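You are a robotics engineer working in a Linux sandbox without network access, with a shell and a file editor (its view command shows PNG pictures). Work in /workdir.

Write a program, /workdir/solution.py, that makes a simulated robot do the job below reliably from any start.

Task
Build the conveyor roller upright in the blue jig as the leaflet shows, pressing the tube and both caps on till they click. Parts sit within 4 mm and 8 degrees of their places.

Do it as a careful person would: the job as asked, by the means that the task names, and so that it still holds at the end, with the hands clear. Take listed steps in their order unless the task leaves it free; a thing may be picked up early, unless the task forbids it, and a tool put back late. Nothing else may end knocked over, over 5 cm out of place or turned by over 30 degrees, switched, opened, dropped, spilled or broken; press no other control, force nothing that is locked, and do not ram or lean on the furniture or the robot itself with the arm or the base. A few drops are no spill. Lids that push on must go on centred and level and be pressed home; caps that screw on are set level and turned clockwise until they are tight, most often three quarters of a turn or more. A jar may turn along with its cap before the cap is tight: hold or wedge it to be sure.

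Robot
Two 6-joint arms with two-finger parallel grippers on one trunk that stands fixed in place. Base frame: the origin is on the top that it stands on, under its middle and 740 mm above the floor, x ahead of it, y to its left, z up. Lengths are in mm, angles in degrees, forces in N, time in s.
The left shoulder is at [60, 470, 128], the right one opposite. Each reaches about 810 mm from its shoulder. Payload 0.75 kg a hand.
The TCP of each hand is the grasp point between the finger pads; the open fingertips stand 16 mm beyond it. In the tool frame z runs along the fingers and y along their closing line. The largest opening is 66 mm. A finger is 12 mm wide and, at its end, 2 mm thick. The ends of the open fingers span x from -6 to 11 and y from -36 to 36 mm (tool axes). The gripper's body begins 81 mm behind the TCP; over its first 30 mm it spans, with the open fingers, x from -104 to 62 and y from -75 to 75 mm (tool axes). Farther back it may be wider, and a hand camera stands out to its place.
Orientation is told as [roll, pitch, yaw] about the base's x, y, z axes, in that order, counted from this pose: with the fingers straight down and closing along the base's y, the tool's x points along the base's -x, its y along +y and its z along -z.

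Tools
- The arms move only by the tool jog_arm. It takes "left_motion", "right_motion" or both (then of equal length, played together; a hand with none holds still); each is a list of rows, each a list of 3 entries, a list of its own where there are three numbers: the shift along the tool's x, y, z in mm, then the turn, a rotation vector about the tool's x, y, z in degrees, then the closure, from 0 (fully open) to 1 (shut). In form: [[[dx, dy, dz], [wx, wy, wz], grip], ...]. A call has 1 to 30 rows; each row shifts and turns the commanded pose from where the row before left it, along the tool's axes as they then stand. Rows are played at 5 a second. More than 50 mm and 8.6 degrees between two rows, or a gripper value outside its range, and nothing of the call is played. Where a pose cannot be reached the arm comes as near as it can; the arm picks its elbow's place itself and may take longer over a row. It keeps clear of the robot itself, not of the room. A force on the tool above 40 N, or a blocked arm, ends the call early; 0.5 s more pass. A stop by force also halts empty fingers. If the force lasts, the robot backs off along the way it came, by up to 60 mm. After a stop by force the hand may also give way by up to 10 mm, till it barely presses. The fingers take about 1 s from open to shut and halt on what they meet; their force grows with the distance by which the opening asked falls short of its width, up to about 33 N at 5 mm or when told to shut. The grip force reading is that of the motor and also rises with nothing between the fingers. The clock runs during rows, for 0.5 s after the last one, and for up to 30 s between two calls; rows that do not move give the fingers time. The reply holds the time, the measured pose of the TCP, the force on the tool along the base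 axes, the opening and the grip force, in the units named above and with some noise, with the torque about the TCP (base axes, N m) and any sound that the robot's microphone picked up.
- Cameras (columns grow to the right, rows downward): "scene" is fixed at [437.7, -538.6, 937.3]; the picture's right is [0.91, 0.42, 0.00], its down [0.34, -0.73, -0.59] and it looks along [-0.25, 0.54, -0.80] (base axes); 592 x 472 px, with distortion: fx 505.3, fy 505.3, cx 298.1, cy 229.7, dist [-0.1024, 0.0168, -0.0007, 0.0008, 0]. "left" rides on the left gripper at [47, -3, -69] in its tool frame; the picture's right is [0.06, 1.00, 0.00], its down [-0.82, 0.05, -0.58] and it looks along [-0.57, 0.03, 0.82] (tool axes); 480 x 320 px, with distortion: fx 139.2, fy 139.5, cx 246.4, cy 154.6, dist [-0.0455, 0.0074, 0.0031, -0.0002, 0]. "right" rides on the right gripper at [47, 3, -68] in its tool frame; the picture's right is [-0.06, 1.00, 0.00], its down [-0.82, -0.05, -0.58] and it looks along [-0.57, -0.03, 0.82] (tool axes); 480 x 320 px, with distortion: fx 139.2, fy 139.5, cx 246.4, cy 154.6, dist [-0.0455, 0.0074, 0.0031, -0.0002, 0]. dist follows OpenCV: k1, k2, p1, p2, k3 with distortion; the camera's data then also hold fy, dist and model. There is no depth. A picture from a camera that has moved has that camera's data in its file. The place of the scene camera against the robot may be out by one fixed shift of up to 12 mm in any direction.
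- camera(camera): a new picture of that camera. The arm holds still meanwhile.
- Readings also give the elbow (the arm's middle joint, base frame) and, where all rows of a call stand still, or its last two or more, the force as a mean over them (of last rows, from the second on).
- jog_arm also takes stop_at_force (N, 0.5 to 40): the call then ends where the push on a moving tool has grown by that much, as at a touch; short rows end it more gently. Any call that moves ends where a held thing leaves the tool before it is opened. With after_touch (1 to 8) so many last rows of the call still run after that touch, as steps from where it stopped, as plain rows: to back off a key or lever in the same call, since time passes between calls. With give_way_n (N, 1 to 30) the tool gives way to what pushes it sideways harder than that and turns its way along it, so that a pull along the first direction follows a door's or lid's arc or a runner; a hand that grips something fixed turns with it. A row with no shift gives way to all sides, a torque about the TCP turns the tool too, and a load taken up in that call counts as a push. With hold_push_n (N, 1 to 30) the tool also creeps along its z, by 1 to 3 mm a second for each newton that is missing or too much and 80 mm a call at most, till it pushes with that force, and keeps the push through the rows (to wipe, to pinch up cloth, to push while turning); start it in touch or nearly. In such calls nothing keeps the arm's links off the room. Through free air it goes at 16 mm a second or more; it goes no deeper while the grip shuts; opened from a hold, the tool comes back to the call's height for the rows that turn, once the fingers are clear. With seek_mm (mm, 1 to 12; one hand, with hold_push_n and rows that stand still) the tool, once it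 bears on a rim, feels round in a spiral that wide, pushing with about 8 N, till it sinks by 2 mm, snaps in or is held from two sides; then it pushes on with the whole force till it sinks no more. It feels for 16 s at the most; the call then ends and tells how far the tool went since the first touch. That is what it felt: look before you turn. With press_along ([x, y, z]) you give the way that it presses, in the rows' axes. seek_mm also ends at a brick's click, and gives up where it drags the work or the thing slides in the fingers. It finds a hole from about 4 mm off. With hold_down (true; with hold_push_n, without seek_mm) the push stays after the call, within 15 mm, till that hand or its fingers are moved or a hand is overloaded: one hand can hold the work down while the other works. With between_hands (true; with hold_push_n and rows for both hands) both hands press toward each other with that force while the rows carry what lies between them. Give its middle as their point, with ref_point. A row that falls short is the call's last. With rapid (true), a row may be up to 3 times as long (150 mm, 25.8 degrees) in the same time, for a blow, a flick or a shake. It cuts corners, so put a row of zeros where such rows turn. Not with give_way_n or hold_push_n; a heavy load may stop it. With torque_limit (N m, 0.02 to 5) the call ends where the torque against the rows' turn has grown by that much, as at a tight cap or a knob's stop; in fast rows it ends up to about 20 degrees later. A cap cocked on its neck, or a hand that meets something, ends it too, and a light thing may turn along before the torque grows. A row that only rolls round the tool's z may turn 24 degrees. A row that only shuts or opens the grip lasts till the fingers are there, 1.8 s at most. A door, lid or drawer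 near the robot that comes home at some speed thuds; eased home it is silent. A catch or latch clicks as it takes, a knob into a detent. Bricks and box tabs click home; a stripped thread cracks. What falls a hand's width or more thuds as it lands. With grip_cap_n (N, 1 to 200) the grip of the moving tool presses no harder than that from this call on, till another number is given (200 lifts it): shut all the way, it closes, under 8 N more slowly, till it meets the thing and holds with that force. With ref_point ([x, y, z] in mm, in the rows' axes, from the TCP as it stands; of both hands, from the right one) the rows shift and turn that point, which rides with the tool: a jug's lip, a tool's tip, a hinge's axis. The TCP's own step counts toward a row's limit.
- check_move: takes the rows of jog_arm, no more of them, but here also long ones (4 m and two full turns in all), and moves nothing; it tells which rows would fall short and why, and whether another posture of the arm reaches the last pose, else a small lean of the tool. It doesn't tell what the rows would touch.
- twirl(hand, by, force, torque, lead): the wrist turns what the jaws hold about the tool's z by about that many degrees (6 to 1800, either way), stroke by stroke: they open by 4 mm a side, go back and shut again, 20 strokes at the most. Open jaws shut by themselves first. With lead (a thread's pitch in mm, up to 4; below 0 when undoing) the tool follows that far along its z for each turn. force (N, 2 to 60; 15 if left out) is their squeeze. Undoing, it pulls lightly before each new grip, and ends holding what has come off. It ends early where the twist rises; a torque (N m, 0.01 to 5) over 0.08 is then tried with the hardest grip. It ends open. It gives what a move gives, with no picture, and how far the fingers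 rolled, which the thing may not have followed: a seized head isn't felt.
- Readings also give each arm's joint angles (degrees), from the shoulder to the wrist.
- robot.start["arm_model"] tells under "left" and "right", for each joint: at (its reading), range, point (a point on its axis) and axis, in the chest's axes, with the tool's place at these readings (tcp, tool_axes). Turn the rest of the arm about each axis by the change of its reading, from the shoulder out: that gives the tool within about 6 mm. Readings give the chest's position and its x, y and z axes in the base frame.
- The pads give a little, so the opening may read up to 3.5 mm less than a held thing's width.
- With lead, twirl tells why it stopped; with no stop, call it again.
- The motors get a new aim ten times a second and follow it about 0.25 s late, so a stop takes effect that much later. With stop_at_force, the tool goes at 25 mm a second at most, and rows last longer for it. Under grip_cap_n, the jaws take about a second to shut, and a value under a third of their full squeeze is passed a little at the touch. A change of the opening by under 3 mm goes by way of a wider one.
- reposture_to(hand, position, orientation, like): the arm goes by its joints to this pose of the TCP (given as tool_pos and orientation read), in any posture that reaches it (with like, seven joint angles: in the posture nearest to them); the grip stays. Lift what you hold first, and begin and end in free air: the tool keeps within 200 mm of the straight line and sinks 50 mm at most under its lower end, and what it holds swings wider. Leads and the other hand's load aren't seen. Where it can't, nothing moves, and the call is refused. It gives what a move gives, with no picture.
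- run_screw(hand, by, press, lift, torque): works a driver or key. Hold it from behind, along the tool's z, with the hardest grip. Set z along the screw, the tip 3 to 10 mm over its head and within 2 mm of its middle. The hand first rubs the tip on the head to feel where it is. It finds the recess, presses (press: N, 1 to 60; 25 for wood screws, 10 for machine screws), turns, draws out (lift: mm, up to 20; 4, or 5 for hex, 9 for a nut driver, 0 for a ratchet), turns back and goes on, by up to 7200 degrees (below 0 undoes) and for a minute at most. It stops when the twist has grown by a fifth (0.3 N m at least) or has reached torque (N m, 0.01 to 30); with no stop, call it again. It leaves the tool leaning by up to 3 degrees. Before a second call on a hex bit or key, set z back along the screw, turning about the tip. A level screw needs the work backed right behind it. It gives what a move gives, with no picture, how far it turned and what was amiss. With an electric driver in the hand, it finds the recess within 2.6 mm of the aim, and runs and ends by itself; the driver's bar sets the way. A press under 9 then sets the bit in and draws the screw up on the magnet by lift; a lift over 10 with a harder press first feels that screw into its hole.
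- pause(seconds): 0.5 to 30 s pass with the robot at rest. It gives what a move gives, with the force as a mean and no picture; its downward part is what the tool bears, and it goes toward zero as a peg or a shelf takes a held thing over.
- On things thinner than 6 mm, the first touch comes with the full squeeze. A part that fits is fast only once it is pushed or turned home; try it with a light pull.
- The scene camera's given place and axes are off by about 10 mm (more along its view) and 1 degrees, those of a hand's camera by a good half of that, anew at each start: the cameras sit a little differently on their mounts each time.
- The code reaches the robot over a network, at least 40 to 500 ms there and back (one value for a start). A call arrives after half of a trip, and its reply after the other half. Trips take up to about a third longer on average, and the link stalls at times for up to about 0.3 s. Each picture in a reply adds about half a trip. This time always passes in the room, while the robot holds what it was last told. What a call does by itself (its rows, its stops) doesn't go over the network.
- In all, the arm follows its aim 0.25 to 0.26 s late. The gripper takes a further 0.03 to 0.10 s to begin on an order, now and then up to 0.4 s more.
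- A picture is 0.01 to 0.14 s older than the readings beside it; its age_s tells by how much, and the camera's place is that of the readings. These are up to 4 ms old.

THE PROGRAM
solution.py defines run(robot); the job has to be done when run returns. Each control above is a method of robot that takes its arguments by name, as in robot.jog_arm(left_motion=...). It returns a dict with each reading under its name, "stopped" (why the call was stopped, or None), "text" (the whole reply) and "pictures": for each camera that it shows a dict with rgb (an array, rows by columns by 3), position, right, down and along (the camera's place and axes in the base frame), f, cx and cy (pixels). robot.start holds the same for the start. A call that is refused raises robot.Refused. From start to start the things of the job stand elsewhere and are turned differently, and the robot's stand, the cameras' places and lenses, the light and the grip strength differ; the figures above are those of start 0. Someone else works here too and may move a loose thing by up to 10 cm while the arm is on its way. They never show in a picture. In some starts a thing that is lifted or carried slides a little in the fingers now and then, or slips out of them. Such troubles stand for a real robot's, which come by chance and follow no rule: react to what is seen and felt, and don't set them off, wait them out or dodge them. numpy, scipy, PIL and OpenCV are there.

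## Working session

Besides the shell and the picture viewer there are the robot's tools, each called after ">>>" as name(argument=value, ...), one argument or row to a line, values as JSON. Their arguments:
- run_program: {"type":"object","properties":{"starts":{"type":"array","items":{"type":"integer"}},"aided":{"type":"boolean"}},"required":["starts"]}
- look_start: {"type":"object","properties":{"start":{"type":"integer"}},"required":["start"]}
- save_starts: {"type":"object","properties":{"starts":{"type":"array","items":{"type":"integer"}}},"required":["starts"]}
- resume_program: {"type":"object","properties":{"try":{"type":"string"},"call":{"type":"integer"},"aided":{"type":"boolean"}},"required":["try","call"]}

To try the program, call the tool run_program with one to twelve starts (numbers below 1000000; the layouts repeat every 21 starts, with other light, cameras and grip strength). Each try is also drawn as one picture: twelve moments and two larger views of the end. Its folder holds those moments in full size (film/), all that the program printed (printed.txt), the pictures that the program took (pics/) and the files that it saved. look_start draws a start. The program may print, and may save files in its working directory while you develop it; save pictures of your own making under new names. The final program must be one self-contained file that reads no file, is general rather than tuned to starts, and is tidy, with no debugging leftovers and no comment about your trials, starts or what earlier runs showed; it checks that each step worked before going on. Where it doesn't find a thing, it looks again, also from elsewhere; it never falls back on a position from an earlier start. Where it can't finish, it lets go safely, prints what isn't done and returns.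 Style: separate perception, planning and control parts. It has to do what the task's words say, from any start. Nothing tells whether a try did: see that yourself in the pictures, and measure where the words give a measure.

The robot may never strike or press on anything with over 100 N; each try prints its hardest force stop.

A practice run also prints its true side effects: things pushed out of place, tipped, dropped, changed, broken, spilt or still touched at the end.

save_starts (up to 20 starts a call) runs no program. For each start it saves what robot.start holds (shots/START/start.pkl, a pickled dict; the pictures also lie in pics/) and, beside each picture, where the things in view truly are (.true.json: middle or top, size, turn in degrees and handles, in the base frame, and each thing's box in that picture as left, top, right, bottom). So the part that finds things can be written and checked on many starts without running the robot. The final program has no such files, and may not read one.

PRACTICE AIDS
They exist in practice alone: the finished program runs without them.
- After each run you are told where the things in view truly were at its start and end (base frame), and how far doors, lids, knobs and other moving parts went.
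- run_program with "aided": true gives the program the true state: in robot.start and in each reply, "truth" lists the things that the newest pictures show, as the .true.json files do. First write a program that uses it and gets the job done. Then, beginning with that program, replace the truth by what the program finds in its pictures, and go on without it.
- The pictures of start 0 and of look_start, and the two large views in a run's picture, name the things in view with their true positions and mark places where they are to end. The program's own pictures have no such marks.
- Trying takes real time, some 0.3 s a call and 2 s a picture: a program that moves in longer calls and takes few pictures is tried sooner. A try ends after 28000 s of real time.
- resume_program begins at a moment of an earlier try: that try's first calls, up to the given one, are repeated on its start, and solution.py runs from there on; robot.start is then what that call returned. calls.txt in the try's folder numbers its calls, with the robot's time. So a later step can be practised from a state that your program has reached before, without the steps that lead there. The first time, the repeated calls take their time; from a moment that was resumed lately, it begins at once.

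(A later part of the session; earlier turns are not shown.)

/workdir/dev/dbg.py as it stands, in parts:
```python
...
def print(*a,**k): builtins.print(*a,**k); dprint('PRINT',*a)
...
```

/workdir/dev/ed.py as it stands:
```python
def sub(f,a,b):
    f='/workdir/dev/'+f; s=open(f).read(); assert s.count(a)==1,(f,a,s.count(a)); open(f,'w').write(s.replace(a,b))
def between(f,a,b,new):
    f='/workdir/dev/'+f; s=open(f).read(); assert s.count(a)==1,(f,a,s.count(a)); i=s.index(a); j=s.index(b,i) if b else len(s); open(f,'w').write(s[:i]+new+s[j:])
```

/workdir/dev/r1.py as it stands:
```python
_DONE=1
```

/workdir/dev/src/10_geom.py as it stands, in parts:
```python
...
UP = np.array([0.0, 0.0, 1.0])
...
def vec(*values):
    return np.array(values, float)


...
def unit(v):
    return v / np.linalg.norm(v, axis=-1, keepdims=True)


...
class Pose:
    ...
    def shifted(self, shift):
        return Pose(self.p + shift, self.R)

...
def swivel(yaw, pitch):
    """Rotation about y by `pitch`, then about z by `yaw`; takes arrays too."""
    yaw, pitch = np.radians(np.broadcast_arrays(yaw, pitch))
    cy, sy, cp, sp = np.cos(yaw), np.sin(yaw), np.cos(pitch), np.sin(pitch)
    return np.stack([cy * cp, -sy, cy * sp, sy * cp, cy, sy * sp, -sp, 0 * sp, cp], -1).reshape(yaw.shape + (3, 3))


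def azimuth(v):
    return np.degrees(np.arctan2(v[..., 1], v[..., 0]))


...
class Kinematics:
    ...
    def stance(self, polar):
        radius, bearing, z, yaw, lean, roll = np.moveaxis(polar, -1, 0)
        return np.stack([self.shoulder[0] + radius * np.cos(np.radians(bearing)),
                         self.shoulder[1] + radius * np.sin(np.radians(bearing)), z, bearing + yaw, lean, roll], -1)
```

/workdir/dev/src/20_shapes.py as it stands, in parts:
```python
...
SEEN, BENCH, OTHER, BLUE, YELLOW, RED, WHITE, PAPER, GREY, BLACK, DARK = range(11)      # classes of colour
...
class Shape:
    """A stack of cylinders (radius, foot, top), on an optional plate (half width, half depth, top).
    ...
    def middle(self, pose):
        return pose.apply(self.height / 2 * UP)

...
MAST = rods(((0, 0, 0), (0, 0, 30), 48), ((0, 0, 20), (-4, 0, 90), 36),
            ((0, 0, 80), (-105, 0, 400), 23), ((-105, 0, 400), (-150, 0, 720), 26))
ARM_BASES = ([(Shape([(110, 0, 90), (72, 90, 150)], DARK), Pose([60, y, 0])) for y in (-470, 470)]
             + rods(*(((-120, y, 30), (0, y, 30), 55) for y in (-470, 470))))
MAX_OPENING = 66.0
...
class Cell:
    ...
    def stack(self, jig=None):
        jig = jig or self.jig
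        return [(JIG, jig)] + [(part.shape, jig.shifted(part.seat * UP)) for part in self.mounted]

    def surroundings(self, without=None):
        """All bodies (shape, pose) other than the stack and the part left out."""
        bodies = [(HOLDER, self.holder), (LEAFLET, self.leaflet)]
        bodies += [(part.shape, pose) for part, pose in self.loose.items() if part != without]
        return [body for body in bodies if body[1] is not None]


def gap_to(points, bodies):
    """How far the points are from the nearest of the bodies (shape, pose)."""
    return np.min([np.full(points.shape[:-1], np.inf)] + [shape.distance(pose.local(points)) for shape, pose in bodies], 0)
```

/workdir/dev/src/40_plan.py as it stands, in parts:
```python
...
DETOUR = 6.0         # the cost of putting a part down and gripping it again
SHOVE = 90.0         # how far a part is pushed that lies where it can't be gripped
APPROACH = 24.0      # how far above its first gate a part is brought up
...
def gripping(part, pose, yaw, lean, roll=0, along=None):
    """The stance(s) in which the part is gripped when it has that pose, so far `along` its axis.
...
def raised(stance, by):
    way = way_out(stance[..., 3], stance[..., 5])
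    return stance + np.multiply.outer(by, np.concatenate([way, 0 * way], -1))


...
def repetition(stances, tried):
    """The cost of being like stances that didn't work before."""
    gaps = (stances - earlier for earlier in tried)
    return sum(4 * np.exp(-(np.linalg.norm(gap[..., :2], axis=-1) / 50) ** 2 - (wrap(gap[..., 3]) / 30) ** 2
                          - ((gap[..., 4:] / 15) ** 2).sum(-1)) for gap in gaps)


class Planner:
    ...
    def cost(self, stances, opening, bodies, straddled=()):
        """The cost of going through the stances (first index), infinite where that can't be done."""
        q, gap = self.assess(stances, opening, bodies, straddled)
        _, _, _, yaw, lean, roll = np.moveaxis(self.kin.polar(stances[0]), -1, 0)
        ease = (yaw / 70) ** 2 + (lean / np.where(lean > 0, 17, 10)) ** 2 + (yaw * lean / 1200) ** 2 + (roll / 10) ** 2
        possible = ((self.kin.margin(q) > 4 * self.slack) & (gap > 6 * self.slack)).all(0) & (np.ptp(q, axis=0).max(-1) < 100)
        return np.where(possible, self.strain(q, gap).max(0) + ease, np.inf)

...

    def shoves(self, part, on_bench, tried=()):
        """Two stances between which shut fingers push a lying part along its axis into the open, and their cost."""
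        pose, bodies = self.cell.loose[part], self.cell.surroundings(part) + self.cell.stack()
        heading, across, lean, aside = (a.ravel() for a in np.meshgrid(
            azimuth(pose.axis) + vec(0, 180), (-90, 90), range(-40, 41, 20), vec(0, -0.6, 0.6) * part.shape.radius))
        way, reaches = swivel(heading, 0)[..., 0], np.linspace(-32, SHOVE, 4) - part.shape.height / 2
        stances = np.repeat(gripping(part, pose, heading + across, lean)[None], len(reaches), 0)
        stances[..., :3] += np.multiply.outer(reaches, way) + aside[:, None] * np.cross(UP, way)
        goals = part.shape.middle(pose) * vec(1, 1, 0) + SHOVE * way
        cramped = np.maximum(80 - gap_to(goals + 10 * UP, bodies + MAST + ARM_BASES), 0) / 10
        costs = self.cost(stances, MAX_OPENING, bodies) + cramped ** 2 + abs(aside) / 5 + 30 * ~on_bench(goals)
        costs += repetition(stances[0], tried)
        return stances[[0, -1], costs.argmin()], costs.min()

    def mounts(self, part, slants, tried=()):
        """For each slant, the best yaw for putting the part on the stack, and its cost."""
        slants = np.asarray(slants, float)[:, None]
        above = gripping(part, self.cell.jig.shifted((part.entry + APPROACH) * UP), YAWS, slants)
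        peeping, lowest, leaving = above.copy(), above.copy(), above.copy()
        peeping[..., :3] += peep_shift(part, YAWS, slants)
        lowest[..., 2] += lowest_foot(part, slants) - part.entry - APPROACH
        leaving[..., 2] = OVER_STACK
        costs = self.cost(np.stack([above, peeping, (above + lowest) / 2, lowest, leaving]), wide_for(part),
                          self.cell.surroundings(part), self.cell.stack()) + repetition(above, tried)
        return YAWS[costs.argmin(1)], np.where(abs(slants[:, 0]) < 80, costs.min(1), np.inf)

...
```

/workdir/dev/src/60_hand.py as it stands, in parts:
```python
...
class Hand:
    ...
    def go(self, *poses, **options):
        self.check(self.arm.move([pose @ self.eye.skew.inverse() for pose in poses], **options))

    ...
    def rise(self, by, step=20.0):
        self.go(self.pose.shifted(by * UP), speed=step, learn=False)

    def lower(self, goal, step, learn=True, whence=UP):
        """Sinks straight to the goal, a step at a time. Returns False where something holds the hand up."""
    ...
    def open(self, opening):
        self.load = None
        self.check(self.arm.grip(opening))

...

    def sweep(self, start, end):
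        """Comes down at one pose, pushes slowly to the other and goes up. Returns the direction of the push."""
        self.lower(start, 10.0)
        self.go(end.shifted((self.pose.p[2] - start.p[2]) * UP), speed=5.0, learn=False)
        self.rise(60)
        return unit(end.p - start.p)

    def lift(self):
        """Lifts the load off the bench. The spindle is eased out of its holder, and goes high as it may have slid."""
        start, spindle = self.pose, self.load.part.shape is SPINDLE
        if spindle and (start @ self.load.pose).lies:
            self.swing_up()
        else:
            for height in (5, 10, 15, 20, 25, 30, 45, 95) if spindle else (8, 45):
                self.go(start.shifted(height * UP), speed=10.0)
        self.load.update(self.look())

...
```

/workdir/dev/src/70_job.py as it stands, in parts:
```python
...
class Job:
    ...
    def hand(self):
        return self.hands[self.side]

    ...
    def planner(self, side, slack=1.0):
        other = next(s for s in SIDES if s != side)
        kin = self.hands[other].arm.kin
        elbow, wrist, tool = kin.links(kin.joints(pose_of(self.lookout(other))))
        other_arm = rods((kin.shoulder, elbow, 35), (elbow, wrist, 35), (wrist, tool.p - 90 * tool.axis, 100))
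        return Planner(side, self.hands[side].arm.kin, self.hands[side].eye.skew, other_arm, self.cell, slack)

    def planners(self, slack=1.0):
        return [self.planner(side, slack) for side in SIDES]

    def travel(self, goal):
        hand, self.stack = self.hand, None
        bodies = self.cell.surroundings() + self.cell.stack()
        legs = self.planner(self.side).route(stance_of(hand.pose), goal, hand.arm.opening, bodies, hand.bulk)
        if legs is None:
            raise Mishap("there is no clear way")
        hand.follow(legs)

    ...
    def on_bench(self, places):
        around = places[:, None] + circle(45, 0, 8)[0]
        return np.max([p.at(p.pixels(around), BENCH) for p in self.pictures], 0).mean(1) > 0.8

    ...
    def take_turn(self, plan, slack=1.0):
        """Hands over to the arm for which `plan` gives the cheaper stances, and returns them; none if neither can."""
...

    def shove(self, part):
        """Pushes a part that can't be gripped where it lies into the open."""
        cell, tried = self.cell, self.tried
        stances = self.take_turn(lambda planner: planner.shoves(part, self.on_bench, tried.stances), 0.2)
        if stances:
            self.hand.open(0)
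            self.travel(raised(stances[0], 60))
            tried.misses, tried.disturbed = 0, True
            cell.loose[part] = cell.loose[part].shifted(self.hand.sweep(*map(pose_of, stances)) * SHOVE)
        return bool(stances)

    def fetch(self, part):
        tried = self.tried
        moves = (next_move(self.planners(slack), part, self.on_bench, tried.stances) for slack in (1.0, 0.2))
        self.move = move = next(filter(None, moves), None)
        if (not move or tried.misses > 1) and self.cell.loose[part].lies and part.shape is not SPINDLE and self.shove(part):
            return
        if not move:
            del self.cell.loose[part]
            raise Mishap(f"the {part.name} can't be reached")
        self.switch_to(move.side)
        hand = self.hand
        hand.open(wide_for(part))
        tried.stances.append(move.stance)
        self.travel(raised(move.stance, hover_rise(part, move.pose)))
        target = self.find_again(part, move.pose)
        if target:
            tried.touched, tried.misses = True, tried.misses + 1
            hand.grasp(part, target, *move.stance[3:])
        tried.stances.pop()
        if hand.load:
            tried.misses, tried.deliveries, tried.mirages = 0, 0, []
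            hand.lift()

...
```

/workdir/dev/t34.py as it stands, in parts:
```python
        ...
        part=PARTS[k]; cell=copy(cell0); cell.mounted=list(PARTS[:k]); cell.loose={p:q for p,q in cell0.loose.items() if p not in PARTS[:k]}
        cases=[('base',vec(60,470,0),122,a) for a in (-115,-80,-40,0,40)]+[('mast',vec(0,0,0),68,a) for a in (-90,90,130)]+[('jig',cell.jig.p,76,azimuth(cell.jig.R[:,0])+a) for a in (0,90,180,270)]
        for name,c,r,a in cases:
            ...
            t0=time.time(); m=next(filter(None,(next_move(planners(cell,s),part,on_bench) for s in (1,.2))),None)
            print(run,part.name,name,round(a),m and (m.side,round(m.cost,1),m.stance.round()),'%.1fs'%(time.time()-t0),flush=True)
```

```bash
cd /workdir/dev; python - <<'EOF'
from ed import *
between('src/40_plan.py','    def shoves(self','    def mounts(self','''    def drags(self, part, on_bench, tried=()):
        """Two stances between which a lying part is slid into the open, and their cost.

        The fingers shut along its axis: on its two ends if it is short, else behind it, to push it lengthwise.
        """
        shape, pose, bodies = part.shape, self.cell.loose[part], self.cell.surroundings(part) + self.cell.stack()
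        lengthwise, short = azimuth(pose.axis), shape.height < MAX_OPENING - 12
        heading, across, lean, aside = (a.ravel() for a in np.meshgrid(
            lengthwise + np.arange(0, 360, 30 if short else 180), (-90, 90), (-25, 0, 25), np.arange(-2, 3) * shape.radius / 3))
        way = swivel(heading, 0)[..., 0]
        reaches = np.linspace(0, DRAG, 4) if short else np.linspace(-MAX_OPENING, DRAG - 30, 6) - shape.height / 2
        stances = np.repeat(gripping(part, pose, lengthwise + across, lean)[None], len(reaches), 0)
        stances[..., :3] += np.multiply.outer(reaches, way) + aside[:, None] * np.cross(UP, pose.axis)
        goals = shape.middle(pose) * vec(1, 1, 0) + DRAG * way
        cramped = np.maximum(100 - gap_to(goals + 10 * UP, bodies + MAST + ARM_BASES), 0) / 10
        costs = self.cost(stances, MAX_OPENING, bodies) + repetition(stances[0], tried) + cramped ** 2
        costs += abs(aside) * (0.5 if short else 2) + 30 * ~on_bench(goals)
        return stances[[0, -1], costs.argmin()], costs.min()

''')
sub('src/40_plan.py',"SHOVE = 90.0         # how far a part is pushed that lies where it can't be gripped","DRAG = 90.0          # how far a part is slid that lies where it can't be gripped")
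sub('src/20_shapes.py','Shape([(110, 0, 90), (72, 90, 150)], DARK)','Shape([(116, 0, 90), (72, 90, 150)], DARK)')
between('src/60_hand.py','    def sweep(','    def lift(','''    def drag(self, start, end):
        """Comes down at one pose, shuts, slides slowly to the other, opens and goes up. Returns the direction."""
        self.lower(start, 10.0)
        self.open(0)
        self.go(end.shifted((self.pose.p[2] - start.p[2] + 2) * UP), speed=6.0, learn=False)
        self.open(MAX_OPENING)
        self.rise(60)
        return unit(end.p - start.p)

''')
between('src/70_job.py','    def shove(self','    def fetch(','''    def drag_out(self, part):
        """Slides a part that can't be gripped where it lies into the open. Returns whether there was a way."""
        cell, tried = self.cell, self.tried
        stances = self.take_turn(lambda planner: planner.drags(part, self.on_bench, tried.stances), 0.2)
        if stances:
            self.hand.open(MAX_OPENING)
            self.travel(raised(stances[0], 60))
            tried.misses, tried.disturbed = 0, True
            cell.loose[part] = cell.loose[part].shifted(DRAG * self.hand.drag(*map(pose_of, stances)))
        return bool(stances)

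''')
sub('src/70_job.py','self.shove(part)','self.drag_out(part)')
sub('dbg.py',"'shove'","'drag_out'")
sub('t34.py',"print(run,part.name,name,round(a),m and (m.side,round(m.cost,1),m.stance.round()),","print(run,part.name,name,round(a),m and (m.side,round(m.cost,1),m.stance.round()),[(d[0].round(),round(d[1],1)) for d in [min((p.drags(part,on_bench) for p in planners(cell,.2)),key=lambda d:d[1])] if not m],")
sub('t34.py',"(-115,-80,-40,0,40)","(-115,-40,40)")
sub('t34.py',"vec(60,470,0),122","vec(60,470,0),114")
EOF
./mk.sh dbg.py res.py r1.py; timeout 560 python t34.py | tr '\n' ' ' | sed 's/029_/\n029_/g; s/  */ /g; s/np.float64//g; s/array//g'
```

```text
2362 ../solution.py

029_start61 pulley base -115 None [(([[ 2., 346., 32., -115., -25., 0.], [ -36., 264., 32., -115., -25., 0.]]), (27.3))] 30.1s 
029_start61 pulley base -40 None [(([[165., 382., 32., -40., -25., 0.], [254., 366., 32., -40., -25., 0.]]), (29.4))] 26.9s 
029_start61 pulley base 40 None [(([[165., 558., 32., 40., -25., 0.], [234., 616., 32., 40., -25., 0.]]), (27.3))] 27.9s 
029_start61 pulley mast -90 None [(([[ 0., -86., 35., 90., 25., 0.], [ -45., -164., 35., 90., 25., 0.]]), (25.4))] 29.0s 
029_start61 pulley mast 90 None [(([[ 0., 86., 35., 270., 25., 0.], [ 45., 164., 35., 270., 25., 0.]]), (25.4))] 28.3s 
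029_start61 pulley mast 130 None [(([[ -53., 63., 32., -230., -25., 0.], [ -69., 152., 32., -230., -25., 0.]]), (24.8))] 24.5s 
029_start61 pulley jig 40 None [(([[294., 247., 35., 220., 25., 0.], [379., 217., 35., 220., 25., 0.]]), (39.2))] 25.3s 
029_start61 pulley jig 130 ('left', (47.9), ([ 186., 258., 31., -140., -34., 15.])) [] 14.3s 
029_start61 pulley jig 220 ('left', (49.5), ([182., 152., 34., -50., 16., 15.])) [] 15.1s 
029_start61 pulley jig 310 ('left', (47.4), ([290., 141., 34., 220., -1., -15.])) [] 14.6s 
029_start61 tube base -115 None [(([[ 107., 297., 32., -115., -25., 0.], [ -7., 350., 32., -115., -25., 0.]]), (161.8))] 29.6s 
029_start61 tube base -40 None [(([[240., 471., 32., -40., -25., 0.], [159., 374., 32., -40., -25., 0.]]), (106.6))] 28.5s 
029_start61 tube base 40 None [(([[ 91., 647., 32., 40., -25., 0.], [172., 551., 32., 40., -25., 0.]]), (106.6))] 36.3s 
029_start61 tube mast -90 None [(([[-116., -75., 32., -90., -25., 0.], [ 10., -75., 32., -90., -25., 0.]]), (44.5))] 28.4s 
029_start61 tube mast 90 None [(([[-116., 75., 32., 90., -25., 0.], [ 10., 75., 32., 90., -25., 0.]]), (44.5))] 28.8s 
029_start61 tube mast 130 None [(([[-137., -17., 32., -230., -25., 0.], [ -40., 64., 32., -230., -25., 0.]]), (39.5))] 28.9s 
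029_start61 tube jig 40 None [(([[375., 164., 34., 220., 25., 0.], [294., 260., 34., 220., 25., 0.]]), (51.8))] 28.9s 
029_start61 tube jig 130 ('left', (49.8), ([ 185., 259., 31., -140., -30., 28.])) [] 14.2s 
029_start61 tube jig 220 ('left', (44.2), ([186., 147., 31., -50., -30., 28.])) [] 14.7s 
029_start61 tube jig 310 ('right', (49.1), ([287., 139., 32., 40., 60., 15.])) [] 14.4s 
029_start53 pulley base -115 None [(([[ 6., 353., 32., -115., -25., 0.], [ -84., 345., 32., -115., -25., 0.]]), (78.3))] 27.4s 
029_start53 pulley base -40 None [(([[165., 382., 32., -40., -25., 0.], [234., 324., 32., -40., -25., 0.]]), (27.3))] 27.5s 
```

```bash
cd /workdir/dev; ls; wc -l src/*; cat mk.sh; ls ../runs | tail -20
```

```text
base.py
d_all.py
d_five.py
d_sp.py
data.py
dbg.py
dims.py
drop.py
e1.py
e2.py
e3.py
e4.py
e5.py
e6.py
ed.py
fstat.py
kin.py
layouts.pkl
mk.sh
mont.py
off.py
r1.py
res.py
rp.py
src
src_012
src_013
src_021
src_024
src_025
src_029
src_old
t1.py
t10.py
t11.py
t12.py
t13.py
t14.py
t15.py
t16.py
t17.py
t18.py
t19.py
t2.py
t20.py
t21.py
t22.py
t23.py
t24.py
t25.py
t26.py
t27.py
t28.py
t29.py
t3.py
t30.py
t31.py
t32.py
t33.py
t34.py
t4.py
t5.py
t6.py
t7.py
t8.py
t9.py
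vis0.py
   196 src/10_geom.py
   275 src/20_shapes.py
   195 src/30_vision.py
   170 src/33_track.py
   161 src/35_spot.py
   151 src/37_survey.py
   287 src/40_plan.py
   161 src/50_arm.py
   249 src/60_hand.py
   415 src/70_job.py
  2260 total
#!/bin/sh
cd /workdir/dev; cat src/*.py "$@" > ../solution.py; python -m pyflakes ../solution.py 2>/dev/null; python -c "compile(open('../solution.py').read(),'s','exec')"; wc -l ../solution.py
028_start49
028_start50
028_start51
029_start52
029_start53
029_start54
029_start55
029_start56
029_start57
029_start58
029_start59
029_start60
029_start61
029_start62
029_start63
030_start61
031_start61
032_start61
033_start61
034_start61
```

>>> resume_program(
  try="029_start61",
  call=90,
  aided=true,
)

```text
start 61: the program ran to its end; ended at 736 s after 332 calls; force stops 0; side effects: none; picture: runs/035_start61/film.png
truly, at the start (base frame, mm): steel spindle middle [488.0, 375.0, 104.0], turned -135.0 degrees; black drive pulley middle [110.0, 287.0, 23.0], turned -15.0 degrees; roller tube middle [164.0, 59.0, 50.0], turned 66.0 degrees; yellow bearing cap middle [204.0, -142.0, 14.0], turned 121.0 degrees; red spindle cap middle [311.0, 281.0, 10.0], turned 146.0 degrees
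truly, at the end (base frame, mm): black drive pulley middle [237.0, 201.0, 65.0], turned 45.0 degrees; roller tube middle [237.0, 201.0, 124.0], turned 87.0 degrees; yellow bearing cap middle [237.0, 201.0, 174.0], turned 126.0 degrees; red spindle cap middle [237.0, 201.0, 201.0], turned 76.0 degrees
Trying again: the pulley isn't where it seemed to be.
The roller is built.
```

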